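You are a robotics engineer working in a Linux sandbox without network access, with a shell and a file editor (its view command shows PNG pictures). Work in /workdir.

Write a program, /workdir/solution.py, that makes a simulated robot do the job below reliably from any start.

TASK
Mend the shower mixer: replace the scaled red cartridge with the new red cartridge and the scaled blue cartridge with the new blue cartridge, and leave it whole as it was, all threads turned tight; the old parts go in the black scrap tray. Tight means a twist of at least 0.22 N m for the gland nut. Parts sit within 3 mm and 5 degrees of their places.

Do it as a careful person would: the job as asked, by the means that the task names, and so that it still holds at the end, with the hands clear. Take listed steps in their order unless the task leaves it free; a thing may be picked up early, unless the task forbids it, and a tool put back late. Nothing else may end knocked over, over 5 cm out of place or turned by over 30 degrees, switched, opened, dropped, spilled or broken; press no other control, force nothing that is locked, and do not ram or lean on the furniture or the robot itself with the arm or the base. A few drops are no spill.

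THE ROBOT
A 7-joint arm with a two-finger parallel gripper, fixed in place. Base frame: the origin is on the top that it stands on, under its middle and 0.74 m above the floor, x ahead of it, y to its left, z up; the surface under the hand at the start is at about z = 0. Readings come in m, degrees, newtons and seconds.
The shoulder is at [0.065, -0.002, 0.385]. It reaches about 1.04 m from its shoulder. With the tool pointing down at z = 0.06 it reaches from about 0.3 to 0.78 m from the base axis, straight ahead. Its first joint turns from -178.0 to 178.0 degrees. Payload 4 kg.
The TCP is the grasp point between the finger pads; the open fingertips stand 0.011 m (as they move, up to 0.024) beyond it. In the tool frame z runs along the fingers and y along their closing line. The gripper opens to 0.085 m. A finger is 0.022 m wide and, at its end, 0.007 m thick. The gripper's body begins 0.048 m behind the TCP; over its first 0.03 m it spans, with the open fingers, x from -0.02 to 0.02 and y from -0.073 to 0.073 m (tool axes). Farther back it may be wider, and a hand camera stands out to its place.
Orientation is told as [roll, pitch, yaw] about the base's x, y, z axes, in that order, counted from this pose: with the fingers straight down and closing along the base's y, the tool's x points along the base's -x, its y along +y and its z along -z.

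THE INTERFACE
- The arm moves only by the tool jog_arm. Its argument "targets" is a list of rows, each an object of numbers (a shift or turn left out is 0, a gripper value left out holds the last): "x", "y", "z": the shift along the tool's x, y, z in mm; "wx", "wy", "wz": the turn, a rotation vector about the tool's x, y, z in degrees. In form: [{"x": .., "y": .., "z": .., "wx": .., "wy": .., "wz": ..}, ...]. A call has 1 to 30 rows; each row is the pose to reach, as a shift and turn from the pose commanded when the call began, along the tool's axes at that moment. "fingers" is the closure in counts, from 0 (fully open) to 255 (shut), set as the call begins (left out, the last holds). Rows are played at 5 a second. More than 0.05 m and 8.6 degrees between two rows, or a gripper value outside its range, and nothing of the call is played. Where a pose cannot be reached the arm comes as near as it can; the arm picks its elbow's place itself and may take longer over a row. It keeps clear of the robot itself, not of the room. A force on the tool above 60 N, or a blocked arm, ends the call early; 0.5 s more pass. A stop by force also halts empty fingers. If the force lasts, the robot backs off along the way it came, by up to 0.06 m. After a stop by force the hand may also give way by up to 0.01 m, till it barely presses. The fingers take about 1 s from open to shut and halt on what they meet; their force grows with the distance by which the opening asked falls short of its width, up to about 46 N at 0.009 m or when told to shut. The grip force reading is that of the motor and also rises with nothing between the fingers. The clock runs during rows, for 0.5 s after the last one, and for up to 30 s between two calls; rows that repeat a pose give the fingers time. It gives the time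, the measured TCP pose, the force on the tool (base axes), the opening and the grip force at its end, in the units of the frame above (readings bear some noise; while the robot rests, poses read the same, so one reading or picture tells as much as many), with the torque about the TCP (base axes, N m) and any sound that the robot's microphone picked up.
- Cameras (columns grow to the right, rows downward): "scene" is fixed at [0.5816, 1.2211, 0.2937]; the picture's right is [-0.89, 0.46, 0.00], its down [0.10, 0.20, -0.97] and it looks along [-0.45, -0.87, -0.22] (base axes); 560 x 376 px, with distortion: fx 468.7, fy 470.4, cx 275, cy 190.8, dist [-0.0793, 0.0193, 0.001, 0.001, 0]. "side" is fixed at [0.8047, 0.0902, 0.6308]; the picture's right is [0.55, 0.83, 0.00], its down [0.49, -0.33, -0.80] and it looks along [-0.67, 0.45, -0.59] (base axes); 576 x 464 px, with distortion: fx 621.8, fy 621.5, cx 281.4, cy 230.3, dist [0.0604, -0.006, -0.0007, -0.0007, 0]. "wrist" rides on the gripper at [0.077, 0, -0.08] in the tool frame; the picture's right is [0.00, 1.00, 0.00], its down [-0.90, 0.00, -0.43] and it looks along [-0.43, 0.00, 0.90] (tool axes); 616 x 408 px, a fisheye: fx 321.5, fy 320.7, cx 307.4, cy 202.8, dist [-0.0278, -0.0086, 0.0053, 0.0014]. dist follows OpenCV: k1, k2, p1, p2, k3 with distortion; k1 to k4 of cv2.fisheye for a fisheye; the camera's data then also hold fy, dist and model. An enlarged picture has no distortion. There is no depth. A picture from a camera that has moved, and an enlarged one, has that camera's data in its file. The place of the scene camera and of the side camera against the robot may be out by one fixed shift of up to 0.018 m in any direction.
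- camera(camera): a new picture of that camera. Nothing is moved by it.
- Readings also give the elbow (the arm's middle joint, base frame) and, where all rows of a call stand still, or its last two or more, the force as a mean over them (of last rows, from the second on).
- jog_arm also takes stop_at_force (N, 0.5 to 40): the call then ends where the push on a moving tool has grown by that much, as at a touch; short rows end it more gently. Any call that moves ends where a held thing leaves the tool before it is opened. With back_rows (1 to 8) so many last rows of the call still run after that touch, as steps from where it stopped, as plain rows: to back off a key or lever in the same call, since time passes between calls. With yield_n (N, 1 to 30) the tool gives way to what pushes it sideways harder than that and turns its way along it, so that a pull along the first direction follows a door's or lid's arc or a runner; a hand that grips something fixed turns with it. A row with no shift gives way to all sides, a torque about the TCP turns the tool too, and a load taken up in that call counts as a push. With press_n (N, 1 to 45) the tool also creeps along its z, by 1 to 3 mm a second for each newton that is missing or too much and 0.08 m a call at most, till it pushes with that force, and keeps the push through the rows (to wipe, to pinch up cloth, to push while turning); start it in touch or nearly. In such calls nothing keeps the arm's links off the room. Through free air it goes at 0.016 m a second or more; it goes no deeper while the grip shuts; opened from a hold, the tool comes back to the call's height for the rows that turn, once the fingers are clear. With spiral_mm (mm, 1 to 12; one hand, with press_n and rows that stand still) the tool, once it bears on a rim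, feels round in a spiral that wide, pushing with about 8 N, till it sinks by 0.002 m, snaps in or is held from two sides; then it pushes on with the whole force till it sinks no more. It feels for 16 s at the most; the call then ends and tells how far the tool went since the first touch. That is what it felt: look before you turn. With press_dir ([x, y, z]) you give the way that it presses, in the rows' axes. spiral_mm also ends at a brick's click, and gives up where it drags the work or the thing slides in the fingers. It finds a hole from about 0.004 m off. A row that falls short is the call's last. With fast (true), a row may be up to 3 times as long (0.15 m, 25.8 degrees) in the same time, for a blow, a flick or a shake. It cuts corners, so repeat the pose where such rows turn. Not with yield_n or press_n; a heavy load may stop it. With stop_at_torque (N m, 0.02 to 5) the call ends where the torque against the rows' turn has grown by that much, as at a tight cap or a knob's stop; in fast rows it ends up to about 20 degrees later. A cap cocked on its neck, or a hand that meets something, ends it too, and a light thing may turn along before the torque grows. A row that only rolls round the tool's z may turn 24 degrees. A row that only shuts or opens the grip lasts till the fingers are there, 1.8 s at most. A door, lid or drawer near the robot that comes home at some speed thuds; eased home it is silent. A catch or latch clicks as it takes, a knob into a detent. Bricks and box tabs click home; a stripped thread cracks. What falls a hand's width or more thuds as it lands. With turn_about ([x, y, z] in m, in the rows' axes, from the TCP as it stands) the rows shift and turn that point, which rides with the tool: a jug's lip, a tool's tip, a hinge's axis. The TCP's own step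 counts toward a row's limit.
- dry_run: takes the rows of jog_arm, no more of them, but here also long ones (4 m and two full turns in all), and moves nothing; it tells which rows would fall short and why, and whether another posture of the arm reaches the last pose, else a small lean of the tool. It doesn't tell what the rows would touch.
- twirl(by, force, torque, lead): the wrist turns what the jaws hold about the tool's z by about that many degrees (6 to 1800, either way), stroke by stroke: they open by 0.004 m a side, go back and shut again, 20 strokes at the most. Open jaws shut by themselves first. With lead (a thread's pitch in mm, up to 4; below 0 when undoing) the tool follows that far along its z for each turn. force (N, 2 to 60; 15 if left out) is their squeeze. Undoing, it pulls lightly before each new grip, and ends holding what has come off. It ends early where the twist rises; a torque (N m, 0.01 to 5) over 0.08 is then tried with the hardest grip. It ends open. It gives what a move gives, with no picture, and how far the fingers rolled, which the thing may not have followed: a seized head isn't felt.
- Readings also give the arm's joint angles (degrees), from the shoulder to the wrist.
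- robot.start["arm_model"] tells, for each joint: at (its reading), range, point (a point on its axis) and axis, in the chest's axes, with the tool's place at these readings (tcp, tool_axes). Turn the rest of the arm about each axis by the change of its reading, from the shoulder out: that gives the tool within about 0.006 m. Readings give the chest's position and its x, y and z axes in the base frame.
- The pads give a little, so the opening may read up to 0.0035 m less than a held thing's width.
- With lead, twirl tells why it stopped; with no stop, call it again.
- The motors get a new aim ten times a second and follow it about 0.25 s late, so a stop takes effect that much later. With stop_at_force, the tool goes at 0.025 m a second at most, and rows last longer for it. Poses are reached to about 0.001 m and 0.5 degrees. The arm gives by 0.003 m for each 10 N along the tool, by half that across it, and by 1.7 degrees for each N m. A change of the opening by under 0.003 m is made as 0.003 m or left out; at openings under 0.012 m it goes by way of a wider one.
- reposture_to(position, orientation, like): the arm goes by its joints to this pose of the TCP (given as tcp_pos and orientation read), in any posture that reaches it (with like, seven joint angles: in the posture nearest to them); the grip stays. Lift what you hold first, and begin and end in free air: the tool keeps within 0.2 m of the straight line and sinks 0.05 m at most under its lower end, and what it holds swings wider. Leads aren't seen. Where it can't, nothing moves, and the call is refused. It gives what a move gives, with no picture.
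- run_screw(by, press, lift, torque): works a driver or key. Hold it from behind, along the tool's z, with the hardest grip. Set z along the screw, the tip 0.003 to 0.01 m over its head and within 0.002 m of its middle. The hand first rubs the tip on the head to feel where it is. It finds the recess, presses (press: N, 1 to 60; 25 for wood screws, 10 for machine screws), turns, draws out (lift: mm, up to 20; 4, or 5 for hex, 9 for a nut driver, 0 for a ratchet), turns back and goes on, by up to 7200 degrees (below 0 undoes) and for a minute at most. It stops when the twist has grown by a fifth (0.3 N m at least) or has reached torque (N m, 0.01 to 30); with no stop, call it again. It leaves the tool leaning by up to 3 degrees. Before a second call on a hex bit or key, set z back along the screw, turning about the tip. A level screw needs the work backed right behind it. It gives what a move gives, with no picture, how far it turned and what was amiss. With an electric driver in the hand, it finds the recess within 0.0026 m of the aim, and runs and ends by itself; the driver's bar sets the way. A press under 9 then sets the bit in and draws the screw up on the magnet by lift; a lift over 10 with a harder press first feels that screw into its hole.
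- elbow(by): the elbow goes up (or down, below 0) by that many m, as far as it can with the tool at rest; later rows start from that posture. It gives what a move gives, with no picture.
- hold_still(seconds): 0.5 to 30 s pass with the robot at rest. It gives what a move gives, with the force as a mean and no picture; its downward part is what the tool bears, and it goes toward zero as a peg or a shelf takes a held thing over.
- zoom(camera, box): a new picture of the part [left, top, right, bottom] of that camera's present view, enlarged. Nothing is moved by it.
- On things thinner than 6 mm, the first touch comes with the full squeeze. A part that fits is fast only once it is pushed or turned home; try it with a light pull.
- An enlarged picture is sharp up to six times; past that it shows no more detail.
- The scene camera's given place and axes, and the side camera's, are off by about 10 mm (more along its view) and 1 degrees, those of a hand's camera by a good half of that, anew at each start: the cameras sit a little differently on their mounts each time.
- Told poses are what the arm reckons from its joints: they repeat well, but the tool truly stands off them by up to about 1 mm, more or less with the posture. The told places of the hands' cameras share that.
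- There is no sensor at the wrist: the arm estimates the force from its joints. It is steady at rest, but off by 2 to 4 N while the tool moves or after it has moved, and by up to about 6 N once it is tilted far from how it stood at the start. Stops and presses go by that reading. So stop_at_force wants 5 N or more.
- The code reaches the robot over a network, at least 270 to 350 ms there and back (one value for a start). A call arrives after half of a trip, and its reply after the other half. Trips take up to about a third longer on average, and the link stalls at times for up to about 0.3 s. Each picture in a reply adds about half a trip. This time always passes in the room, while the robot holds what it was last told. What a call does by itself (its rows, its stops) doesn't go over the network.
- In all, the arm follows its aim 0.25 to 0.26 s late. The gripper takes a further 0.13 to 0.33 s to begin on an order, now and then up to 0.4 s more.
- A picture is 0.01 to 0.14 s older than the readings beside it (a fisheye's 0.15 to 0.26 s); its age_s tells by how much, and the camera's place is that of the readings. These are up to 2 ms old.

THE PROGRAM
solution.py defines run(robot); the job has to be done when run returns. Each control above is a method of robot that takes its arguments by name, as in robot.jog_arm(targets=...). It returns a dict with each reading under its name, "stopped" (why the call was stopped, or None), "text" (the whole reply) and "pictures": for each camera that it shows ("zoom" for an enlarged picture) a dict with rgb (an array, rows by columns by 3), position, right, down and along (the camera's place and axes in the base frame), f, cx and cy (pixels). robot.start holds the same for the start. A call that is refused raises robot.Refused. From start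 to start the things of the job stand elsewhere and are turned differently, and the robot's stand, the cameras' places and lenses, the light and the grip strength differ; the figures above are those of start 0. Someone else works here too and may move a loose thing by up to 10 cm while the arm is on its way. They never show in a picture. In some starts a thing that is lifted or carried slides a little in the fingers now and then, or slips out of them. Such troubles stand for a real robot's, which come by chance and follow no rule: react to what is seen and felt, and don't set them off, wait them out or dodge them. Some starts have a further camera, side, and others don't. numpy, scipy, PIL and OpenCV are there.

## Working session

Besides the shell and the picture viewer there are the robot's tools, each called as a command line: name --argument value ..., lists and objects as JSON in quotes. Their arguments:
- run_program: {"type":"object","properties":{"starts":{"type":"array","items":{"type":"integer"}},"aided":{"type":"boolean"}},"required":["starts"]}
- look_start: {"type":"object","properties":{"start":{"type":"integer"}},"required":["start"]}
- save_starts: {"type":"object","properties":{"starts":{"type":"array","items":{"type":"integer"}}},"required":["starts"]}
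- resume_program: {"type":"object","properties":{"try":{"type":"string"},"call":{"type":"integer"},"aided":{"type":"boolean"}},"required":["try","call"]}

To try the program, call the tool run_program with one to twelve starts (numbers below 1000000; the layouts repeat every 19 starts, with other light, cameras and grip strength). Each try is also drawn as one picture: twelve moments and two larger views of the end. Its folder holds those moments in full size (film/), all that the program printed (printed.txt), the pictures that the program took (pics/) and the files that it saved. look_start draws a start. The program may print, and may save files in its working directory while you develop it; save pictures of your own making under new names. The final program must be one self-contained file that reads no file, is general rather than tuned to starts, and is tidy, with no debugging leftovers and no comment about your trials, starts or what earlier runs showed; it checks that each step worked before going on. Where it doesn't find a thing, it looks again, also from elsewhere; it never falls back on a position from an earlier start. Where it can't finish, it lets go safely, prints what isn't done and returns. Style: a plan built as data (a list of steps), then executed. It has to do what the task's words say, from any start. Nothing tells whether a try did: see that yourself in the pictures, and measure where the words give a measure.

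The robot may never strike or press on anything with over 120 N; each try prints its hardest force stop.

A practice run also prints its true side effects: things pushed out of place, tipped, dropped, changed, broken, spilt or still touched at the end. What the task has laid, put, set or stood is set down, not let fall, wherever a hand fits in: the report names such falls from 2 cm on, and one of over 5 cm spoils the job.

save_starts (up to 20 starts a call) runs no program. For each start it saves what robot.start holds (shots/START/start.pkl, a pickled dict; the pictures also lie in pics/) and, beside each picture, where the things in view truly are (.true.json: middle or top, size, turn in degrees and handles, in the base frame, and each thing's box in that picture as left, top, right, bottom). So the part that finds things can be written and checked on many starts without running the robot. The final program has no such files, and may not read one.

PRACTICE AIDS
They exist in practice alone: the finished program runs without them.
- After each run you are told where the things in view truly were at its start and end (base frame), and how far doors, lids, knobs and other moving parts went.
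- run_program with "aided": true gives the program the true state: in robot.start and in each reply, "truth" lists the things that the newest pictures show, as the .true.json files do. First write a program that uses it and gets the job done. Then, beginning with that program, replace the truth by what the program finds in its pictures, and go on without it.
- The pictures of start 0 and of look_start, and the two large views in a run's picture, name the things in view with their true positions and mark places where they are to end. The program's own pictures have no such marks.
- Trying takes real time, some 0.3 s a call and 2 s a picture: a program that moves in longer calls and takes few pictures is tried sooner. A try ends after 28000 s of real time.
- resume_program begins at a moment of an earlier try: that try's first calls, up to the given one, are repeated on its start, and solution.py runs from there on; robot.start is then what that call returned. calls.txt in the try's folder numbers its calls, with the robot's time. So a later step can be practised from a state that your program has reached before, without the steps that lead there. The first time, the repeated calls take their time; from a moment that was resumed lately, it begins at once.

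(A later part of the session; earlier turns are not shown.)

```bash
cd /workdir; cat src/c_vision.py src/d_things.py
```

```text
# ---------------------------------------------------------------- shapes and pictures

PLAIN, RED, BLUE, BRASS, DARK = range(5)


def polygon(corners, size=1.0, start=0.0):
    angles = np.radians(start + np.arange(corners) * 360 / corners)
    return size * np.c_[np.cos(angles), np.sin(angles)]


def rectangle(length, width, corner=0.0):
    centres = np.array([[1, 1], [-1, 1], [-1, -1], [1, -1]]) * (np.array([length, width]) / 2 - corner)
    arcs = [polygon(12, corner, 90 * k)[:4 if corner else 1] + centre for k, centre in enumerate(centres)]
    return np.vstack(arcs)


CIRCLE = polygon(32)


def level(outline, z):
    return np.c_[outline, np.full(len(outline), z)]


class Solid:
    """A convex body through a stack of outlines, with sample points along its edges."""

    def __init__(self, levels, paint=PLAIN, pose=np.eye(4), spacing=0.002, rims=None):
        rings = apply(pose, np.array(levels))
        ahead = np.roll(rings, -1, axis=1)
        count, flat = rings.shape[1], len(rings) == 1
        top = np.broadcast_to(pose[:3, 2], (1, count, 3))
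        sides = unit(np.cross(ahead[:-1] - rings[:-1], rings[1:] - rings[:-1]))
        faces = np.concatenate([top if flat else -top, sides, top])
        self.paint, self.corners = paint, rings.reshape(-1, 3)
        normals = np.vstack([faces[0, :1], sides.reshape(-1, 3), faces[-1, :1]])
        self.planes = None if flat else np.c_[normals, -(self.corners @ normals.T).max(axis=0)]
        edges = []
        for j, k in np.ndindex(len(rings), count):
            if rims is None or j in rims:
                outward = np.cross(ahead[j, k] - rings[j, k], top[0, 0]) if flat else faces[j, k] + faces[j + 1, k]
                edges.append((rings[j, k], ahead[j, k], faces[j, k], faces[j + 1, k], outward, 0))
            if j + 1 < len(rings):
                one, other = sides[j, k - 1], sides[j, k]
                edges.append((rings[j, k], rings[j + 1, k], one, other, one + other, count > 8))
        samples = []
        for a, b, one, other, outward, smooth in edges:
            pieces = max(1, round(np.linalg.norm(b - a) / spacing))
            samples += [np.r_[a + (b - a) * (i + 0.5) / pieces, unit(b - a), one, other, unit(outward),
                              smooth, paint, flat] for i in range(pieces)]
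        self.samples = np.array(samples)

    def moved(self, pose):
        other = copy.copy(self)
        other.corners = apply(pose, self.corners)
        other.samples = self.samples.copy()
        other.samples[:, :15] = (self.samples[:, :15].reshape(-1, 3) @ pose[:3, :3].T).reshape(-1, 15)
        other.samples[:, :3] += pose[:3, 3]
        other.planes = None if self.planes is None else self.planes @ inverse(pose)
        return other

    def hides(self, points, eye):
        near = points @ self.planes[:, :3].T + self.planes[:, 3] + 0.0003
        far = self.planes[:, :3] @ eye + self.planes[:, 3] + 0.0003
        crossing = near / np.where(near == far, 1e-12, near - far)
        enter = np.where(near > 0, crossing, 0).max(axis=1)
        leave = np.where(far > 0, crossing, 1).min(axis=1)
        return (enter < leave) & ~((near > 0) & (far > 0)).any(axis=1)


def lathe(profile, paint=PLAIN, pose=np.eye(4), **options):
    """A round solid from (radius, height) pairs; one pair alone makes a flat spot."""
    return Solid([level(CIRCLE * r, z) for r, z in profile], paint, pose, **options)


def prism(outline, bottom, top, paint=PLAIN, **options):
    return Solid([level(outline, bottom), level(outline, top)], paint, **options)


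class Shape:
    def __init__(self, *solids):
        self.pieces = solids
        self.solids = [solid for solid in solids if solid.planes is not None]
        self.samples = np.vstack([solid.samples for solid in solids])
        self.corners = np.vstack([solid.corners for solid in self.solids])

    def hides(self, pose, points, eye):
        """Which of the points this shape, at this pose, hides from the eye."""
        points, eye = apply(inverse(pose), points), apply(inverse(pose), eye)
        hidden = np.zeros(len(points), bool)
        rays = unit(points - eye)
        for solid in self.solids:
            middle = solid.corners.mean(axis=0)
            size = np.linalg.norm(solid.corners - middle, axis=1).max()
            close = ~hidden & (np.linalg.norm(np.cross(rays, middle - eye), axis=1) < size)
            if close.any():
                hidden[close] = solid.hides(points[close], eye)
        return hidden


def finger_hulls(gap):
    """Convex point sets, in the tool frame, that wrap the fingers and their links."""
    tip, pad = finger_reach(gap), gap / 2
    parts = [[(0.0118, pad - 0.0004, tip + 0.001), (0.0118, pad + 0.008, tip + 0.001),
              (0.0118, pad + 0.0145, tip - 0.018), (0.0118, pad - 0.0004, tip - 0.05),
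              (0.0118, pad + 0.018, tip - 0.05)],
             [(0.02, pad + 0.001, tip - 0.039), (0.02, pad + 0.03, tip - 0.038), (0.02, pad + 0.032, tip - 0.05),
              (0.02, 0.005, -0.075), (0.02, 0.074, -0.075)]]
    return [np.array([(x * front, y * side, z) for x, y, z in part for front in (-1, 1)])
            for part in parts for side in (-1, 1)]


class Mount:
    """How the wrist camera truly sits, against the place that the robot tells."""

    def __init__(self):
        self.error = np.eye(4)


class View:
    """A wrist picture with its camera, its colour layers and the part of it that the hand leaves clear."""

    def __init__(self, picture, hand, gap, mount):
        self.hand, self.gap, self.mount = hand, gap, mount
        self.told = shift(*picture["position"])
        self.told[:3, :3] = Rotation.from_matrix(
            np.column_stack([picture[axis] for axis in ("right", "down", "along")])).as_matrix()
        self.focal = np.array([picture["f"], picture.get("fy", picture["f"])])
        self.centre = np.array([picture["cx"], picture["cy"]])
        self.lens = np.array(picture["dist"], float) if picture.get("model") == "fisheye" else None
        rgb = cv2.GaussianBlur(picture["rgb"].astype(np.float32), (0, 0), 0.6)
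        r, g, b = np.moveaxis(rgb, 2, 0)
        self.rgb = rgb
        self.tints = np.dstack([np.minimum(r - g, r - 2 * g + b) / (r + 20), np.minimum(b - g, b - r) / (b + 20),
                                (np.minimum(r, g) - b) / (g + 20), -np.log(rgb.max(axis=2) + 10)])
        self.grain = float(np.median(np.linalg.norm(rgb[:, 2:] - rgb[:, :-2], axis=2)))
        self.mask_hand()

    def cover(self, bodies):
        """The pixels that convex sets of points cover."""
        mask = np.zeros(self.rgb.shape[:2], np.uint8)
        for points in bodies:
            cv2.fillConvexPoly(mask, cv2.convexHull(self.project(points).round().astype(np.int32)), 1)
        return mask > 0

    def mask_hand(self):
        ahead = self.rays(np.dstack(np.indices(self.rgb.shape[:2])[::-1])) @ self.pose[:3, 2] > 0.5
        fingers = self.cover(apply(self.hand, between(hull)) for hull in finger_hulls(self.gap))
        self.clear = ndimage.binary_erosion(ahead & ~fingers, iterations=2)

    @property
    def pose(self):
        return self.told @ self.mount.error

    @property
    def eye(self):
        return self.pose[:3, 3]

    def bent(self, theta):
        return theta * np.polyval(np.r_[self.lens[::-1], 1.0], theta ** 2)

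    def project(self, points):
        local = apply(inverse(self.pose), points)
        side = np.maximum(np.linalg.norm(local[..., :2], axis=-1), 1e-9)
        theta = np.minimum(np.arctan2(side, local[..., 2]), 1.4)
        out = np.tan(theta) if self.lens is None else self.bent(theta)
        return local[..., :2] * (out / side)[..., None] * self.focal + self.centre

    def rays(self, pixels):
        flat = (np.asarray(pixels, float) - self.centre) / self.focal
        out = np.maximum(np.linalg.norm(flat, axis=-1), 1e-9)
        table = np.linspace(0, 1.4, 300)
        theta = np.arctan(out) if self.lens is None else np.interp(out, self.bent(table), table)
        local = np.concatenate([flat * (np.sin(theta) / out)[..., None], np.cos(theta)[..., None]], axis=-1)
        return local @ self.pose[:3, :3].T

    def ground(self, pixels, z):
        """Where the rays through these pixels come down to a height."""
        rays = self.rays(pixels)
        return self.eye + rays * ((z - self.eye[2]) / np.minimum(rays[..., 2:], -0.05))

    def shows(self, pixels):
        height, width = self.clear.shape
        pixels = np.round(pixels).astype(int)
        return self.clear[np.clip(pixels[..., 1], 0, height - 1), np.clip(pixels[..., 0], 0, width - 1)]

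    def blobs(self, mask):
        """The middle and the solid angle of each patch of a mask."""
        _, _, stats, middles = cv2.connectedComponentsWithStats((mask & self.clear).astype(np.uint8))
        return [(middle, area / self.focal.prod()) for middle, area in zip(middles[1:], stats[1:, 4]) if area >= 8]

    @staticmethod
    def sample(layer, pixels):
        grid = pixels.astype(np.float32).reshape(len(pixels), -1, 2)
        values = cv2.remap(layer, grid, None, cv2.INTER_LINEAR, borderMode=cv2.BORDER_REPLICATE)
        return values.reshape(pixels.shape[:-1] + layer.shape[2:])

    def contrast(self, pixels, normals, paints, width):
        """For edges by places: the step in colour across each, and how well it suits the paint inside.

        Metal mirrors whatever is round it, so any colour suits it."""
        across = width * normals[:, None]
        inner, outer = self.sample(self.rgb, pixels - across), self.sample(self.rgb, pixels + across)
        step = np.linalg.norm(inner - outer, axis=-1)
        suits = np.clip((step - 1.5 * self.grain) / (0.015 * (inner + outer).sum(axis=-1) + 4), 0, 1)
        layer = np.maximum(paints - 1, 0)[:, None, None]
        inner, outer = (np.take_along_axis(self.sample(self.tints, pixels + side * 1.3 * across), layer, 2)[..., 0]
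                        for side in (-1, 1))
        coloured = np.clip((inner - outer) / 0.12, 0, 1) * np.clip((inner - 0.03) / 0.09, 0, 1)
        gates = [1.0, coloured, coloured, 1.0, np.clip((inner - outer) / 0.25, 0, 1)]
        return step, suits * np.choose(paints[:, None], gates) * self.shows(pixels)


class Outline:
    """The edges of a shape at a pose that a view can show, and how they move with the pose."""

    def __init__(self, view, shape, pose, frame, others=()):
        samples = shape.samples
        sight = apply(inverse(pose), view.eye) - samples[:, :3]
        one, other = ((sight * samples[:, k:k + 3]).sum(axis=1) > 0 for k in (6, 9))
        border = (one != other) | ((samples[:, 17] > 0) & one)
        keep = border | (one & (samples[:, 15] == 0) & ~np.isin(samples[:, 16], (RED, BLUE, DARK)))
        keep[keep] = view.shows(view.project(apply(pose, samples[keep, :3])))
        for body, place in [(shape, pose)] + [(thing.shape, thing.pose) for thing in others]:
            keep[keep] = ~body.hides(place, apply(pose, samples[keep, :3]), view.eye)
        samples = samples[keep]
        points = apply(pose, samples[:, :3])
        self.view, self.paints = view, samples[:, 16].astype(int)
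        self.pixels = view.project(points)
        slopes = np.stack([view.project(points + 1e-4 * axis) - self.pixels for axis in np.eye(3)], axis=2) / 1e-4
        along, outward = (np.einsum("nij,nj->ni", slopes, samples[:, k:k + 3] @ pose[:3, :3].T) for k in (3, 12))
        self.normals = unit(along[:, ::-1] * [1, -1])
        self.normals *= np.where((self.normals * outward).sum(axis=1) < 0, -1, 1)[:, None]
        swings = np.radians(np.cross(frame[:3, :3].T[None], (points - frame[:3, 3])[:, None])).transpose(0, 2, 1)
        self.motion = np.concatenate([slopes @ frame[:3, :3], slopes @ swings], axis=2)

    def __len__(self):
        return len(self.pixels)

    def scan(self, steps, width):
        """For each small change of the pose, how well some of the edges then lie on the picture's."""
        some = np.linspace(0, len(self) - 1, min(len(self), 150)).astype(int)
        pixels = self.pixels[some, None] + np.einsum("nij,mj->nmi", self.motion[some], steps)
        return self.view.contrast(pixels, self.normals[some], self.paints[some], width)[1].mean(axis=0)

    def match(self, reach):
        """For each edge: how far out the picture's edge lies, and how clear it is."""
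        offsets = np.arange(-reach - 0.5, reach + 0.6, 0.5)
        pixels = self.pixels[:, None] + offsets[:, None] * self.normals[:, None]
        step, suits = self.view.contrast(pixels, self.normals, self.paints, 1.0)
        before, here, after = step[:, :-2], step[:, 1:-1], step[:, 2:]
        suits = suits[:, 1:-1] * ((here >= before) & (here > after))
        best = (suits * here ** 0.3 / (1 + (offsets[1:-1] / reach) ** 2)).argmax(axis=1)
        before, here, after, suits = (a[np.arange(len(self)), best] for a in (before, here, after, suits))
        fraction = np.clip((after - before) / np.maximum(2 * here - before - after, 1e-6) / 4, -0.25, 0.25)
        return offsets[best + 1] + fraction, suits


class Fit:
    """The pose near a guess that lays a shape's edges on those in the views.

    The pose may change along and about the frame's axes by about the spread (m and degrees)."""

    def __init__(self, shape, pose, frame, spread, views, others=(), reaches=(5, 3, 2, 2)):
        self.pose, self.score, self.count, self.certainty = pose, 0.0, 0, np.zeros((6, 6))
        prior = np.diag(1 / np.maximum(spread, 1e-7) ** 2)
        change = np.zeros(6)
        for reach in reaches:
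            outlines = [Outline(view, shape, self.pose, frame, others) for view in views]
            outlines = [outline for outline in outlines if len(outline) >= 10]
            if not outlines:
                self.score = 0.0
                return
            misses, suits = np.hstack([outline.match(reach) for outline in outlines])
            slopes = np.vstack([np.einsum("ni,nij->nj", o.normals, o.motion) for o in outlines])
            step = np.zeros(6)
            for softness in (0.6, 0.35, 0.25, 0.25):
                weights = suits / (1 + ((misses - slopes @ step) / (softness * reach)) ** 2) ** 2
                self.certainty = slopes.T * weights @ slopes
                step = np.linalg.solve(self.certainty + prior, slopes.T @ (weights * misses) - prior @ change)
            change += step
            self.pose = frame @ twist(change) @ inverse(frame) @ pose
            self.count = len(misses)
            self.score = float((suits * np.exp(-(misses - slopes @ step) ** 2 / 2)).mean())

    @property
    def good(self):
        """Enough for a thing that was expected there."""
        return self.score > 0.44 and self.count >= 30

    @property
    def sure(self):
        return self.score > 0.57 and self.count >= 30

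    @property
    def weight(self):
        return self.score * min(1, self.count / 100) ** 0.5


def search(shape, guesses, span, view, others=(), keep=3, plane=np.eye(4)):
    """Slides each guessed pose by up to span along a plane's x and y, and gives the likeliest places."""
    found = []
    for pose in guesses:
        outline = Outline(view, shape, pose, plane, others)
        if len(outline) < 10:
            continue
        pixel = 1 / np.linalg.norm(outline.motion[:, :, :2], axis=1).max(axis=1).mean()
        width = max(1.2, span / pixel / 14)
        count = int(span / (1.3 * width * pixel)) + 1
        line = np.arange(-count, count + 1) * 1.3 * width * pixel
        steps = np.array([(x, y, 0, 0, 0, 0) for x in line for y in line])
        scores = outline.scan(steps, width)
        found.append((scores.max(), shift(*plane[:3, :3] @ steps[scores.argmax(), :3]) @ pose))
    return [pose for _, pose in sorted(found, key=lambda pair: -pair[0])[:keep]]


# ---------------------------------------------------------------- the things of the job

SIDES = {"red": (RED, -0.05), "blue": (BLUE, 0.05)}
BOARD_TOP, TRAY_FLOOR, PITCH = 0.008, 0.004, 0.002


class Thing:
    """Its frame has the origin under its middle and z along its axis; pose is None until it is found.

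    marks: (paint, place, area) of patches to find it by; a pair of a red and a blue one gives its direction.
    tilts: the turns about its y with which it lies on a level top, upright first.
    symmetry: the turn about its axis that leaves it looking the same, 0 for a round thing."""

    marks, tilts, symmetry = (), (0,), 0
    fitted, scrapped, last_seen = False, False, None

    def __init__(self, name, *solids):
        self.name, self.shape, self.pose = name, Shape(*solids), None
        self.rests = [self.tipped(y=tilt) for tilt in self.tilts]

    def tipped(self, x=0, y=0):
        """The pose in which it touches a level top when it is turned so."""
        return raised(turn(x, y), -lowest(turn(x, y), self.shape.corners))

    @property
    def place(self):
        return self.pose[:3, 3]

    @property
    def upright(self):
        return self.pose[2, 2] > 0.95


class Part(Thing):
    """A thing that goes on the mixer.

    seat: its pose on the mixer.
    entry, stop: how far above the seat it can first meet the mixer, and where it comes to rest by itself.
    width: what the fingers close on.
    facings, holds_at: the directions from which they can do so, and the places along its x.
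    hold: the height above its foot of the TCP in the usual grip from above.
    waist: the place along its axis for the pads when it does not stand upright.
    lean: how far the hand may lean while it takes the part off the mixer or puts it on.
    pull: the force that may be needed to lift it.
    askew: turns about its x and y with which it may come to lean on something."""

    seat = entry = width = hold = waist = None
    stop, facings, holds_at, lean, pull = 0.0, range(0, 360, 15), (0,), 8, 15
    askew = [(0, 25), (0, 60), (0, 120), (0, 155)]

    @property
    def opening(self):
        return self.width + 0.016


class Body(Thing):
    symmetry = 360

    def __init__(self):
        solids = [prism(rectangle(0.2383, 0.0986), 0, 0.008, spacing=0.004, rims=[1]),
                  lathe([(0.0142, -0.1016), (0.0142, 0.1016)], BRASS, shift(z=0.024) @ turn(y=90),
                        spacing=0.004, rims=[]),
                  lathe([(0.0117, 0), (0.0117, 0.045)], BRASS, shift(z=0.024) @ turn(x=-90), rims=[1])]
        for paint, x in SIDES.values():
            solids += [lathe([(0.0089, 0.009)], paint, shift(x, -0.0341)),
                       lathe([(0.0145, 0.1016), (0.0145, 0.1156)], paint, shift(z=0.024) @ turn(y=90 * np.sign(x))),
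                       lathe([(0.0152, 0.024), (0.0152, 0.06)], BRASS, shift(x), rims=[1])]
        super().__init__("mixer", *solids)


class Tray(Thing):
    marks, symmetry = [(DARK, (0, 0, 0.016), 0.015)], 180

    def __init__(self):
        super().__init__("scrap tray", prism(rectangle(0.13, 0.11, 0.012), 0, 0.028, DARK, spacing=0.004))


class Handle(Part):
    """snapped: whether it has been pressed onto its stem and not been pulled since."""

    snapped = True
    width, hold, waist, entry, stop, pull, tilts = 0.042, 0.027, 0.016, 0.027, 0.006, 40, (0, 90, 180)

    def __init__(self, side):
        paint, x = SIDES[side]
        super().__init__(side + " handle", lathe([(0.021, 0), (0.021, 0.033), (0.018, 0.036)]),
                         lathe([(0.0129, 0.0362)], paint))
        self.marks = [(paint, (0, 0, 0.036), 0.0005), (PLAIN, (0, 0, 0.018), 0.002)]
        self.seat = shift(x, 0, 0.083)


class Plate(Part):
    width, hold, entry, facings, symmetry, seat = 0.056, 0.022, 0.039, (0, 180), 360, shift(z=0.071)
    marks = [(RED, (-0.083, 0, 0.01), 0.00015), (BLUE, (0.083, 0, 0.01), 0.00015)]
    holds_at = (0, -0.02, 0.02, -0.04, 0.04, -0.06, 0.06)
    askew = [(x, 0) for x in (-60, -40, -20, 20, 40, 60)] + [(0, y) for y in (-30, -15, 15, 30)]

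    def __init__(self):
        super().__init__("cover plate", prism(rectangle(0.19, 0.0558), 0, 0.01, spacing=0.004),
                         *[lathe([(0.0069, 0.0105)], paint, shift(1.66 * x)) for paint, x in SIDES.values()],
                         *[lathe([(0.0073, 0.01)], PLAIN, shift(x)) for _, x in SIDES.values()])


class Nut(Part):
    """wound: by how many degrees it is screwed on."""

    width, hold, waist, entry, stop = 0.039, 0.025, 0.011, 0.045, 0.006
    facings, symmetry, tilts, wound = range(30, 360, 60), 60, (0, 90, 180), 1230
    marks = [(BRASS, (0, 0, 0.011), 0.0016), (PLAIN, (0, 0, 0.011), 0.0018)]

    def __init__(self, side):
        super().__init__(side + " gland nut", prism(polygon(6, 0.0225, 30), 0, 0.022, BRASS),
                         lathe([(0.007, 0.022)]), lathe([(0.0157, 0)], PLAIN, turn(x=180)))
        self.seat = shift(SIDES[side][1], 0, 0.049)


class Cartridge(Part):
    width, hold, waist, entry, lean, tilts = 0.012, 0.062, 0.048, 0.02, 36, (0, 99.5)
    askew = [(0, 30), (0, 55), (0, 80), (0, 120), (0, 140)]

    def __init__(self, age, side):
        paint, x = SIDES[side]
        metal = BRASS if age == "new" else PLAIN
        super().__init__(f"{age} {side} cartridge", lathe([(0.01, 0), (0.01, 0.02)], metal, rims=[0]),
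                         lathe([(0.0134, 0.0205), (0.0134, 0.0248)], paint),
                         lathe([(0.006, 0.025), (0.006, 0.069), (0.0052, 0.07)], metal, rims=[1, 2]))
        self.marks = [(paint, (0, 0, 0.023), 0.0003)]
        self.seat = shift(x, 0, 0.04)


MIXER_MARKS = [[(RED, (-x, y, z), area), (BLUE, (x, y, z), area)] for x, y, z, area in (
    (0.05, 0, 0.119, 0.0005), (0.083, 0, 0.081, 0.00015), (0.05, -0.034, 0.009, 0.00025), (0.109, 0, 0.028, 0.0004))]
```

```bash
cd /workdir; cat src/e_scene.py src/f_grips.py
```

```text
# ---------------------------------------------------------------- what the camera has seen

CELL, CORNER, CELLS = 0.005, np.array([-0.35, -0.55]), (300, 340)
ON_A_TOP, ANYHOW = np.array([0.01, 0.01, 0.0007, 0.1, 0.1, 6]), np.array([0.01, 0.01, 0.01, 12, 12, 12])


def cell_of(points):
    index = np.clip(((points[..., :2] - CORNER) / CELL).astype(int), 0, np.array(CELLS) - 1)
    return index[..., 0], index[..., 1]


def chroma(rgb):
    return np.log((rgb[..., [0, 2]] + 4) / (rgb[..., [1]] + 4))


class Scene:
    """Where the things are and where the table is bare, from the wrist camera's pictures."""

    def __init__(self):
        self.mount = Mount()
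        self.mixer, self.tray = Body(), Tray()
        self.parts = [Plate()]
        for side in SIDES:
            self.parts += [Handle(side), Nut(side), Cartridge("scaled", side), Cartridge("new", side)]
        for part in self.parts:
            part.fitted = not part.name.startswith("new")
        self.cells = level(CORNER + CELL * (np.indices(CELLS).reshape(2, -1).T + 0.5), 0)
        self.bare, self.wooden, self.paper, self.tall = (np.zeros(CELLS, bool) for _ in range(4))
        self.table_colour, self.balked = None, []

    def named(self, name):
        return next(thing for thing in [self.mixer, self.tray] + self.parts if thing.name == name)

    def known(self, *but):
        return [thing for thing in [self.mixer, self.tray] + self.parts if thing.pose is not None and thing not in but]

    def in_front(self, thing):
        """The things that may hide a thing; those on the mixer count as the mixer's own."""
        return [other for other in self.known(thing, self.tray) if not (thing is self.mixer and other.fitted)]

    def on_mixer(self, part):
        return part.seat if part.pose is None else inverse(self.mixer.pose) @ part.pose

    def shape_of(self, thing):
        if thing is not self.mixer:
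            return thing.shape
        return Shape(*thing.shape.pieces, *[piece.moved(self.on_mixer(part))
                                            for part in self.parts if part.fitted for piece in part.shape.pieces])

    def put(self, thing, pose):
        if thing is self.mixer:
            for part in self.parts:
                if part.fitted:
                    part.pose = pose @ self.on_mixer(part)
        elif thing is self.tray:
            for part in self.parts:
                if part.scrapped:
                    part.pose = pose @ inverse(thing.pose) @ part.pose
        thing.pose = pose

    def forget(self, thing):
        if thing.pose is not None:
            thing.last_seen = thing.place
        if thing is not self.mixer:
            thing.pose, thing.fitted, thing.scrapped = None, False, False

    def refine(self, thing, pose, views, spread=ON_A_TOP, **options):
        spread = spread * [1, 1, 1, 1, 1, bool(thing.symmetry) or pose[2, 2] < 0.9]
        middle = apply(pose, thing.shape.corners.mean(axis=0))
        return Fit(self.shape_of(thing), pose, shift(*middle), spread, views, self.in_front(thing), **options)

    def track(self, thing, view, span=0.012):
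        """The best fit of a thing close to where it was."""
        turns = (0, -3, 3) if thing.symmetry or not thing.upright else (0,)
        pose = self.levelled(thing, thing.pose)
        guesses = [shift(*thing.place) @ turn(z=by) @ shift(*-thing.place) @ pose for by in turns]
        poses = search(self.shape_of(thing), guesses, span, view, self.in_front(thing), keep=2)
        return max((self.refine(thing, guess, [view]) for guess in poses + [pose]), key=lambda fit: fit.score)

    def settle(self, part, views):
        """The best fit of a part on its stem or in its bore, at whatever height it has come to rest."""
        seat, others = self.mixer.pose @ part.seat, self.in_front(part)
        believed = seat if part.pose is None else part.pose
        spread = np.array([0.0007, 0.0007, 0.0004, 0.1, 0.1, 2 * bool(part.symmetry)])

        def best_at(heights):
            spins = range(-30, 30, 4) if part.symmetry == 60 else [0]
            guesses = [at_height(believed, z) @ turn(z=spin) for z in heights for spin in spins]
            poses = search(part.shape, guesses, 0.0005, views[0], others, keep=2) or [believed]
            return max((Fit(part.shape, pose, pose, spread, views, others, (3, 2, 2)) for pose in poses),
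                       key=lambda fit: fit.score)

        same, other = best_at([believed[2, 3]]), best_at(seat[2, 3] + np.arange(0, part.entry + 0.001, 0.003))
        return other if other.score > 1.2 * same.score else same

    @staticmethod
    def in_hand(part, views):
        """The best fit of a held part, which may have slid and swung between the fingers."""
        hand, spread = views[0].hand, np.array([0.002, 0.0004, 0.002, 0.2, 1.0, 0.2 * bool(part.symmetry)])
        best = Fit(part.shape, part.pose, hand, spread, views[:1])
        guesses = [hand @ shift(z=z) @ turn(y=swing) @ inverse(hand) @ part.pose
                   for z in (-0.005, 0, 0.005, 0.01, 0.015) for swing in (0, -3, 3, -7, 7, -12, 12, -20, 20)]
        for pose in search(part.shape, guesses, 0.005, views[0], plane=hand @ turn(x=90), keep=4):
            fit = Fit(part.shape, pose, hand, spread * [1, 1, 1, 1, 2, 1], views[:1])
            if fit.score > 1.15 * best.score:
                best = fit
        if len(views) > 1:
            best.pose = Fit(part.shape, best.pose, hand, spread, views, reaches=(3, 2, 2)).pose
        return best

    @staticmethod
    def levelled(thing, pose, within=2.0):
        """The pose in which the thing rests on a level top, if there is one within so many degrees of this."""
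        rest = min(thing.rests, key=lambda rest: abs(rest[2, 2] - pose[2, 2]))
        if abs(angle(pose[:3, 2], UP) - angle(rest[:3, 2], UP)) > within:
            return pose
        yaw = heading(pose[:3, 1]) - 90 if abs(rest[2, 2]) > 0.9 else heading(pose[:3, 2])
        z = pose[2, 3] - rest[2, 3]
        top = min((0, TRAY_FLOOR, BOARD_TOP), key=lambda top: abs(top - z))
        return standing(pose[0, 3], pose[1, 3], top if z < 0.0095 else z, yaw) @ rest

    def patches(self, thing, view, paint):
        """The patches of a paint in a view that no other known thing accounts for."""
        if paint == PLAIN:
            mask = ndimage.binary_fill_holes(~self.table_like(cv2.GaussianBlur(view.rgb, (0, 0), 1)) & view.clear)
        elif paint == DARK:
            grey, _, light = self.against_table(cv2.GaussianBlur(view.rgb, (0, 0), 1.5))
            mask = (light < 0.25) | ((light < 0.8) & (grey > 0.07))
            return view.blobs(ndimage.binary_opening(ndimage.binary_fill_holes(mask & view.clear), iterations=3))
        else:
            mask = view.tints[..., paint - 1] > {RED: 0.18, BLUE: 0.12, BRASS: 0.5}[paint]
        others = self.in_front(thing) if paint != PLAIN else self.known(thing)
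        taken = view.cover(apply(other.pose, piece.corners) for other in others for piece in other.shape.pieces
                           if paint in (PLAIN, piece.paint))
        mask &= ~ndimage.binary_dilation(taken, iterations=2)
        return view.blobs(mask if paint in (RED, BLUE) else ndimage.binary_opening(mask, iterations=2))

    def guesses(self, thing, view, rests):
        """Groups of poses that the coloured patches of a view suggest."""
        groups = MIXER_MARKS if thing is self.mixer else [thing.marks]
        patches = {paint: self.patches(thing, view, paint) for paint, _, _ in groups[0]}

        def sightings(mark, rest):
            paint, point, area = mark
            places = [(view.ground(pixel, apply(rest, point)[2]), size) for pixel, size in patches[paint]]
            return [place for place, size in places
                    if 0.2 < size * np.sum((place - view.eye) ** 2) / area < 2.5 and 0.2 < radius(place) < 1.0]

        for marks, rest in itertools.product(groups, rests):
            points = apply(rest, [mark[1] for mark in marks])
            if thing.symmetry == 360:
                middle, span = points.mean(axis=0), np.linalg.norm(points[1] - points[0])
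                for red, blue in itertools.product(*(sightings(mark, rest) for mark in marks)):
                    if abs(np.linalg.norm(blue - red) / span - 1) < 0.12:
                        yield [standing(*(red + blue)[:2] / 2, 0, heading(blue - red) + by) @ shift(*-middle[:2]) @ rest
                               for by in (0, -2, 2)]
                continue
            yaws = range(0, 360, 10) if abs(rest[2, 2]) < 0.99 else range(0, max(thing.symmetry, 1), 6)
            for mark, point in zip(marks, points):
                for place in sightings(mark, rest):
                    yield [standing(*place[:2], 0, yaw) @ shift(*-point[:2]) @ rest for yaw in yaws]

    def candidates(self, thing, views, rests):
        """Fits in single views from every guess, the likeliest first."""
        shape, others, span = self.shape_of(thing), self.in_front(thing), 0.015 if thing is self.tray else 0.007
        fits = [self.refine(thing, pose, [view]) for view in views for guesses in self.guesses(thing, view, rests)
                for pose in search(shape, guesses, span, view, others, keep=1)]
        return sorted(fits, key=lambda fit: -fit.weight)

    def discover(self, thing, views, together=True):
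        """The best fit of a thing that rests on the table or the board anywhere in the views, or None."""
        tops = (0, BOARD_TOP) if isinstance(thing, Part) else (0,)
        fits = self.candidates(thing, views, [raised(rest, top) for rest in thing.rests for top in tops])
        if together and len(views) > 1:
            fits = [self.refine(thing, fit.pose, views) for fit in fits if fit.score > 0.3]
        return max(fits, key=lambda fit: fit.weight, default=None)

    def pin_down(self, part, views):
        """The best fit in several views of a part that may have fallen, onto its seat or against something."""
        plate = self.named("cover plate")
        tops = [0, BOARD_TOP] + [plate.seat[2, 3] + 0.01] * (plate.fitted and isinstance(part, Handle))
        rests = [raised(rest, top) for rest in part.rests for top in tops]
        found = self.candidates(part, views, rests + [part.tipped(*by) for by in part.askew])
        free = sorted((self.refine(part, fit.pose, views, ANYHOW, reaches=(7, 5, 4, 3, 2, 2)) for fit in found[:24]),
                      key=lambda fit: -fit.weight)
        flat = [self.refine(part, self.levelled(part, fit.pose, 20), views) for fit in free[:3] + found[:3]]
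        ranked = ([(fit.weight, fit) for fit in free] + [(fit.weight * 1.08, fit) for fit in flat]
                  + [(fit.weight * 1.15, fit) for fit in [self.settle(part, views)]])
        return max(ranked, key=lambda pair: pair[0])[1]

    def calibrate(self, views):
        """Finds the camera's true seat on the hand from views of the mixer; gives the misfit in sigmas."""
        shape, rough, seen = self.shape_of(self.mixer), self.mixer.pose, []
        slack = np.diag(np.array([0.0004] * 3 + [0.1] * 3) ** 2)
        for view in views:
            for pose in search(shape, [rough @ turn(z=by) for by in (0, -2, 2)], 0.02, view, keep=1):
                fit = Fit(shape, pose, pose, np.array([0.01] * 3 + [1, 1, 3]), [view], reaches=(8, 6, 4, 3, 2, 2))
                if fit.score > 0.4 and fit.count > 300:
                    scatter = np.linalg.inv(fit.certainty + 1e-6 * np.eye(6)) * 4 + slack
                    seen.append((view, inverse(view.pose) @ fit.pose, np.linalg.cholesky(np.linalg.inv(scatter)).T))
        if len(seen) < 3:
            return np.inf

        def mixer(p):
            return standing(rough[0, 3] + p[6], rough[1, 3] + p[7], p[8], heading(rough[:3, 0]) + p[9])

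        def misfit(p):
            parts = [weight @ untwist(inverse(mixer(p)) @ view.told @ twist(p[:6]) @ pose) for view, pose, weight in seen]
            return np.r_[np.hstack(parts), p[:3] / 0.01, p[3:6] / 1.0, p[8] / 0.0005]

        best = least_squares(misfit, np.zeros(10), x_scale=[1e-3] * 3 + [0.3] * 3 + [1e-3] * 3 + [0.3], loss="soft_l1")
        self.mount.error = twist(best.x[:6])
        self.put(self.mixer, mixer(best.x))
        for view in views:
            view.mask_hand()
        return float(np.sqrt(np.mean(best.fun ** 2)))

    def open_ground(self, view, cells):
        """The colours of the cells in a view, and which of them it shows."""
        pixels = view.project(cells)
        shown = view.shows(pixels)
        for thing in self.known():
            shown[shown] = ~thing.shape.hides(thing.pose, cells[shown], view.eye)
        pixels = np.clip(pixels.round().astype(int), 0, np.array(view.clear.shape[::-1]) - 1)
        return cv2.GaussianBlur(view.rgb, (0, 0), 1.5)[pixels[:, 1], pixels[:, 0]], shown

    def learn_table(self, views):
        """Takes the commonest colour round the mixer for the table's."""
        ring = self.cells[np.linalg.norm(self.cells - self.mixer.place, axis=1) < 0.15]
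        colours = np.vstack([colours[shown] for colours, shown in (self.open_ground(view, ring) for view in views)])
        tints = chroma(colours)
        alike = np.linalg.norm(tints[::25, None] - tints, axis=2) < 0.03
        self.table_colour = np.median(colours[alike[alike.sum(axis=1).argmax()]], axis=0)

    def against_table(self, rgb):
        """How much less green, how much warmer and how many times brighter than the table a colour is."""
        red, blue = np.moveaxis(chroma(rgb) - chroma(self.table_colour), -1, 0)
        return red + blue, red - blue, rgb[..., 1] / self.table_colour[1]

    def table_like(self, rgb):
        grey, warm, light = self.against_table(rgb)
        return (np.abs(grey) < 0.055) & (np.abs(warm) < 0.18) & (light > 0.3)

    def map_ground(self, view):
        colours, shown = self.open_ground(view, self.cells)
        grey, warm, light = (layer.reshape(CELLS) for layer in self.against_table(colours))
        shown = shown.reshape(CELLS)
        paper = shown & (grey > 0.06) & (grey < 0.25) & (warm > -0.05) & (warm < 0.3) & (light > 0.6)
        self.bare |= ndimage.binary_opening(shown & self.table_like(colours).reshape(CELLS), iterations=2)
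        self.wooden |= ndimage.binary_opening(shown & (warm > 0.35), iterations=7)
        self.paper |= ndimage.binary_closing(ndimage.binary_opening(paper, iterations=2), iterations=8)
        self.tall = ndimage.binary_opening(self.paper & ~self.wooden & ~self.bare, iterations=3)

    def is_bare(self, view, part, pose):
        """Whether the view still shows bare table where a part is to stand; forgets the spot if not."""
        flat = apply(pose, part.shape.corners)[:, :2]
        near = self.cells[np.linalg.norm(self.cells[:, :2] - flat.mean(axis=0), axis=1) < 0.14]
        hull = cv2.convexHull(flat.astype(np.float32))
        cells = near[[cv2.pointPolygonTest(hull, (x, y), True) > -0.015 for x, y, _ in near]]
        colours, shown = self.open_ground(view, cells)
        grey, warm, light = self.against_table(colours)
        taken = shown & ((np.abs(grey) > 0.15) | (np.abs(warm) > 0.35))
        if taken.sum() < 12:
            return True
        self.bare[cell_of(cells[taken])] = False
        return False

    def heights(self, *but):
        """The height of the known things over each cell."""
        tops = np.zeros(CELLS, np.float32)
        for thing in self.known(*but):
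            for solid in thing.shape.solids:
                corners = apply(thing.pose, solid.corners)
                hull = cv2.convexHull(np.column_stack(cell_of(corners)[::-1]).astype(np.int32))
                drawn = cv2.drawContours(np.zeros_like(tops), [hull], 0, float(corners[:, 2].max()),
                                         1 if thing is self.tray else cv2.FILLED)
                tops = np.maximum(tops, drawn)
        return tops

    def spots(self, part, rest=np.eye(4)):
        """Poses for a part on bare table, each with a cost; roomy ones close to the mixer cost least."""
        free = self.bare & ~ndimage.binary_fill_holes(ndimage.grey_dilation(self.heights(part), 3) > 0)
        plate = self.named("cover plate")
        if isinstance(part, Handle) and plate.fitted:
            for _, berth in self.spots(plate)[:1]:
                free[cell_of(apply(berth, between(plate.shape.corners * [1, 1.6, 1])))] = False
        room = ndimage.distance_transform_edt(free) * CELL
        shelter = ndimage.distance_transform_edt(~self.tall) * CELL
        places = self.cells.reshape(*CELLS, 3)[::3, ::3].reshape(-1, 3)
        reach = np.linalg.norm(places[:, :2] - SHOULDER[:2], axis=1)
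        places = places[(reach > 0.35) & (reach < 0.68)]
        middle = apply(rest, (part.shape.corners.min(axis=0) + part.shape.corners.max(axis=0)) / 2)
        beyond = max(np.ptp(apply(rest, part.shape.corners)[:, 0]) / 2 - 0.025, 0)
        found = []
        for yaw in range(0, 360, 15 if beyond or part.symmetry else 30):
            cells = cell_of(places[:, None] + np.linspace(-beyond, beyond, 5)[:, None] * direction(yaw))
            clearance, sheltered = room[cells].min(axis=1), shelter[cells].min(axis=1)
            costs = (4 * np.linalg.norm(places - self.mixer.place, axis=1) + 30 * np.maximum(0.07 - clearance, 0)
                     + 15 * np.maximum(0.14 - sheltered, 0))
            ranked = [k for k in np.argsort(costs) if clearance[k] >= 0.04]
            found += [(costs[k], standing(*places[k], yaw) @ shift(-middle[0], -middle[1]) @ rest)
                      for k in ranked[:100:10] + ranked[100:400:30]]
        return sorted(found, key=lambda pair: pair[0])

    def tray_spots(self, part):
        """Poses for a part in the tray, away from what is in there; upright ones cost least."""
        taken = [other.place for other in self.parts if other.scrapped and other is not part]
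        found = []
        for x, y in ((-0.025, 0), (0.025, 0), (0, -0.02), (0, 0.02)):
            place = apply(self.tray.pose, (x, y, TRAY_FLOOR))
            room = min((np.linalg.norm((place - other)[:2]) for other in taken), default=1)
            cost = 1 + abs(y) * 25 + 100 * max(0.045 - room, 0) - np.linalg.norm(place - SHOULDER)
            found += [(cost, standing(*place, yaw)) for yaw in range(0, 360, 15)]
            for yaw in (heading(self.tray.pose[:3, 0]) + by for by in ((90, 270) if x else (0, 180))):
                found += [(cost + 2, standing(*place, yaw) @ shift(-0.035) @ rest) for rest in part.rests[1:]]
        return sorted(found, key=lambda pair: pair[0])

    def seats(self, part):
        """The poses in which a part may sit on the mixer."""
        yaws = range(0, 360, 15) if isinstance(part, (Nut, Cartridge)) else [0]
        return [(0, self.mixer.pose @ part.seat @ turn(z=yaw)) for yaw in yaws]

    def on_stem(self, part, play):
        """Whether a part is in line with its seat, and at most that much above it."""
        pose = inverse(part.seat) @ self.on_mixer(part)
        return bool(np.hypot(*pose[:2, 3]) < 0.003 and -0.004 < pose[2, 3] < play + 0.0025 and pose[2, 2] > 0.997)

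    def is_home(self, part, play=0.0):
        return part.fitted and self.on_stem(part, play) and (not isinstance(part, Handle) or part.snapped)

    def in_tray(self, part):
        if part.pose is None or part.fitted:
            return False
        corners = apply(inverse(self.tray.pose) @ part.pose, part.shape.corners)
        return bool((np.abs(corners.mean(axis=0)[:2]) < [0.055, 0.045]).all() and corners[:, 2].min() < 0.012)


# ---------------------------------------------------------------- grips and places

CRUISE, LEAFLET_TOP, FINGERS_FIRST = 0.145, 0.28, 0.008
MOST_LEAN, MOST_SLANT = 62, 0.45
HAND_BLOCKS = [((-0.038, 0.038), (-0.042, 0.042), (-0.1, -0.06)), ((-0.065, 0.045), (-0.045, 0.045), (-0.16, -0.088)),
               ((0.04, 0.1), (-0.035, 0.035), (-0.17, -0.072)), ((-0.05, 0.05), (-0.05, 0.05), (-0.33, -0.15))]


def hand_cloud(opening):
    """Points all over the hand, in the tool frame."""
    bodies = finger_hulls(opening) + [np.array(list(itertools.product(*block))) for block in HAND_BLOCKS]
    return np.unique(np.vstack([between(body) for body in bodies]).round(4), axis=0)


class Planner:
    """Chooses how to take a part and where to put it, so that the arm reaches and the hand has room."""

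    def __init__(self, scene, part):
        self.scene, self.part = scene, part
        self.floor = np.maximum(scene.heights(part), BOARD_TOP * scene.wooden)
        self.margins = [ndimage.grey_dilation(self.floor, size) for size in (3, 5, 7)]
        self.cloud = hand_cloud(part.opening) + [0, 0, finger_reach(part.width) - finger_reach(part.opening)]

    def sunk(self, points):
        """By how much the deepest of some points lies in what is on the table."""
        return float((self.floor[cell_of(points)] + 0.0005 - points[:, 2]).max())

    def grasps(self, resting):
        """Poses of the hand on the part where it rests, each with the part's pose in that hand."""
        part = self.part
        if resting[2, 2] > 0.8:
            poses = [resting]
            local = [hand_pose((x, 0, part.hold), yaw, lean)
                     for x in part.holds_at for yaw in part.facings for lean in range(-30, 31, 10)]
        else:
            spins = range(0, 360, part.symmetry or 30)
            level_y = heading(-resting[2, :2]) if not part.symmetry and resting[2, 2] > -0.999 else 0
            poses = [resting @ turn(z=level_y + spin) for spin in spins]
            local = [hand_pose((0, 0, part.waist), yaw, lean) @ shift(z=-0.01)
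                     for yaw in (0, 180) for lean in range(-180, 180, 5)] if part.waist else []
        foot = lowest(resting, part.shape.corners)
        tips = [(x, 0, finger_reach(part.width)) for x in (-0.012, 0.012)]
        fingers = self.cloud[self.cloud[:, 2] > 0]
        for pose, grasp in itertools.product(poses, local):
            hand = pose @ grasp
            if abs(hand[2, 1]) < MOST_SLANT and hand[2, 2] < -np.cos(np.radians(MOST_LEAN)):
                hand = raised(hand, max(0, foot + 0.0022 - lowest(hand, tips)))
                hand = raised(hand, np.clip(self.sunk(apply(hand, fingers)) + 0.0001, 0, 0.004))
                yield hand, inverse(hand) @ pose

    def cost(self, hand, pose):
        """What speaks against this pose of the hand with the part at that pose; infinite where it can't be."""
        lean, foot = angle(hand[:3, 2], -UP), lowest(pose, self.part.shape.corners)
        on_mixer = pose[2, 2] > 0.99 and foot > 0.03
        if abs(hand[2, 1]) > MOST_SLANT or lean > (self.part.lean if on_mixer else MOST_LEAN):
            return np.inf
        if not reachable(hand) or not reachable(raised(hand, CRUISE - foot)):
            return np.inf
        points = apply(hand, self.cloud)
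        if not on_mixer:
            points[:, 2] += np.clip(foot + 0.001 - points[:, 2].min(), 0, FINGERS_FIRST)
        if self.sunk(points) > 0:
            return np.inf
        cells = cell_of(points)
        stretch, bend, roll = posture(hand)
        by_leaflet = np.mean(self.scene.tall[cells] & (points[:, 2] < LEAFLET_TOP))
        cramped = 0 if on_mixer else sum((points[:, 2] < margin[cells]).any() for margin in self.margins)
        off_centre = abs((inverse(pose) @ hand)[0, 3])
        balked = sum(distance(hand, other) < 0.015 and abs(hand[:3, 1] @ other[:3, 1]) > 0.9
                     and angle(hand[:3, 2], other[:3, 2]) < 15 for other in self.scene.balked)
        return (0.7 * cramped + lean * (0.02 if hand[2, 0] >= 0 else 0.035) + 2 * abs(hand[2, 1]) + 15 * off_centre
                + 0.3 * (roll / 150) ** 2 + 20 * max(stretch - 0.69, 0) + 0.04 * max(28 - bend, 0)
                + (by_leaflet > 0) + 20 * by_leaflet + 3 * balked)

    def tipping(self, pose, rest):
        """The least cost of taking the part from a pose and putting it down there on another of its sides."""
        ends = [(0, standing(*pose[:2, 3], 0, yaw) @ rest) for yaw in range(0, 360, 45)]
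        costs = [(self.cost(hand, hand @ grip), hand, grip) for hand, grip in self.grasps(pose)
                 if angle(grip[2, :3], -rest[2, :3]) < MOST_LEAN]
        return min((cost + self.place(grip, ends, hand)[0] for cost, hand, grip in costs if cost < np.inf),
                   default=np.inf)

    def stopovers(self):
        """Spots for a part that needs a new grip: upright ones, else ones from which it can be tipped further up."""
        part, found = self.part, self.scene.spots(self.part)
        for before, rest in zip(part.rests, part.rests[1:]):
            if part.pose[2, 2] < rest[2, 2] + 0.7:
                found += [(price + self.tipping(pose, before) + 10 * (1 - rest[2, 2]), pose)
                          for price, pose in self.scene.spots(part, rest)[:120:2]]
        return sorted(found, key=lambda pair: pair[0])

    @staticmethod
    def detour(start, end):
        return 0.003 * abs(posture(start)[2] - posture(end)[2]) + distance(start, at_height(end, start[2, 3]))

    def place(self, grip, targets, start, bound=np.inf):
        """The least cost of bringing the part to one of the targets in this grip, and the hand's pose for it."""
        best, back = (bound, None), inverse(grip)
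        for price, pose in targets:
            if price >= best[0]:
                break
            cost = price + self.cost(pose @ back, pose)
            if cost < best[0]:
                best = min(best, (cost + self.detour(start, pose @ back), pose @ back), key=lambda pair: pair[0])
        return best

    def take(self, targets, start, roll=None):
        """The best grasp that brings the part to one of the targets, if need be close to a roll; or None."""
        options = []
        for hand, grip in self.grasps(self.part.pose):
            wish = self.detour(start, hand) if roll is None else 0.01 * abs(posture(hand)[2] - roll)
            options.append((self.cost(hand, hand @ grip) + wish, hand, grip))
        bound, best = np.inf, None
        for cost, hand, grip in sorted(options, key=lambda option: option[0]):
            if cost < bound:
                rest, end = self.place(grip, targets, hand, bound - cost) if targets is not None else (0, hand)
                if end is not None:
                    bound, best = cost + rest, (hand, grip)
        return best
```

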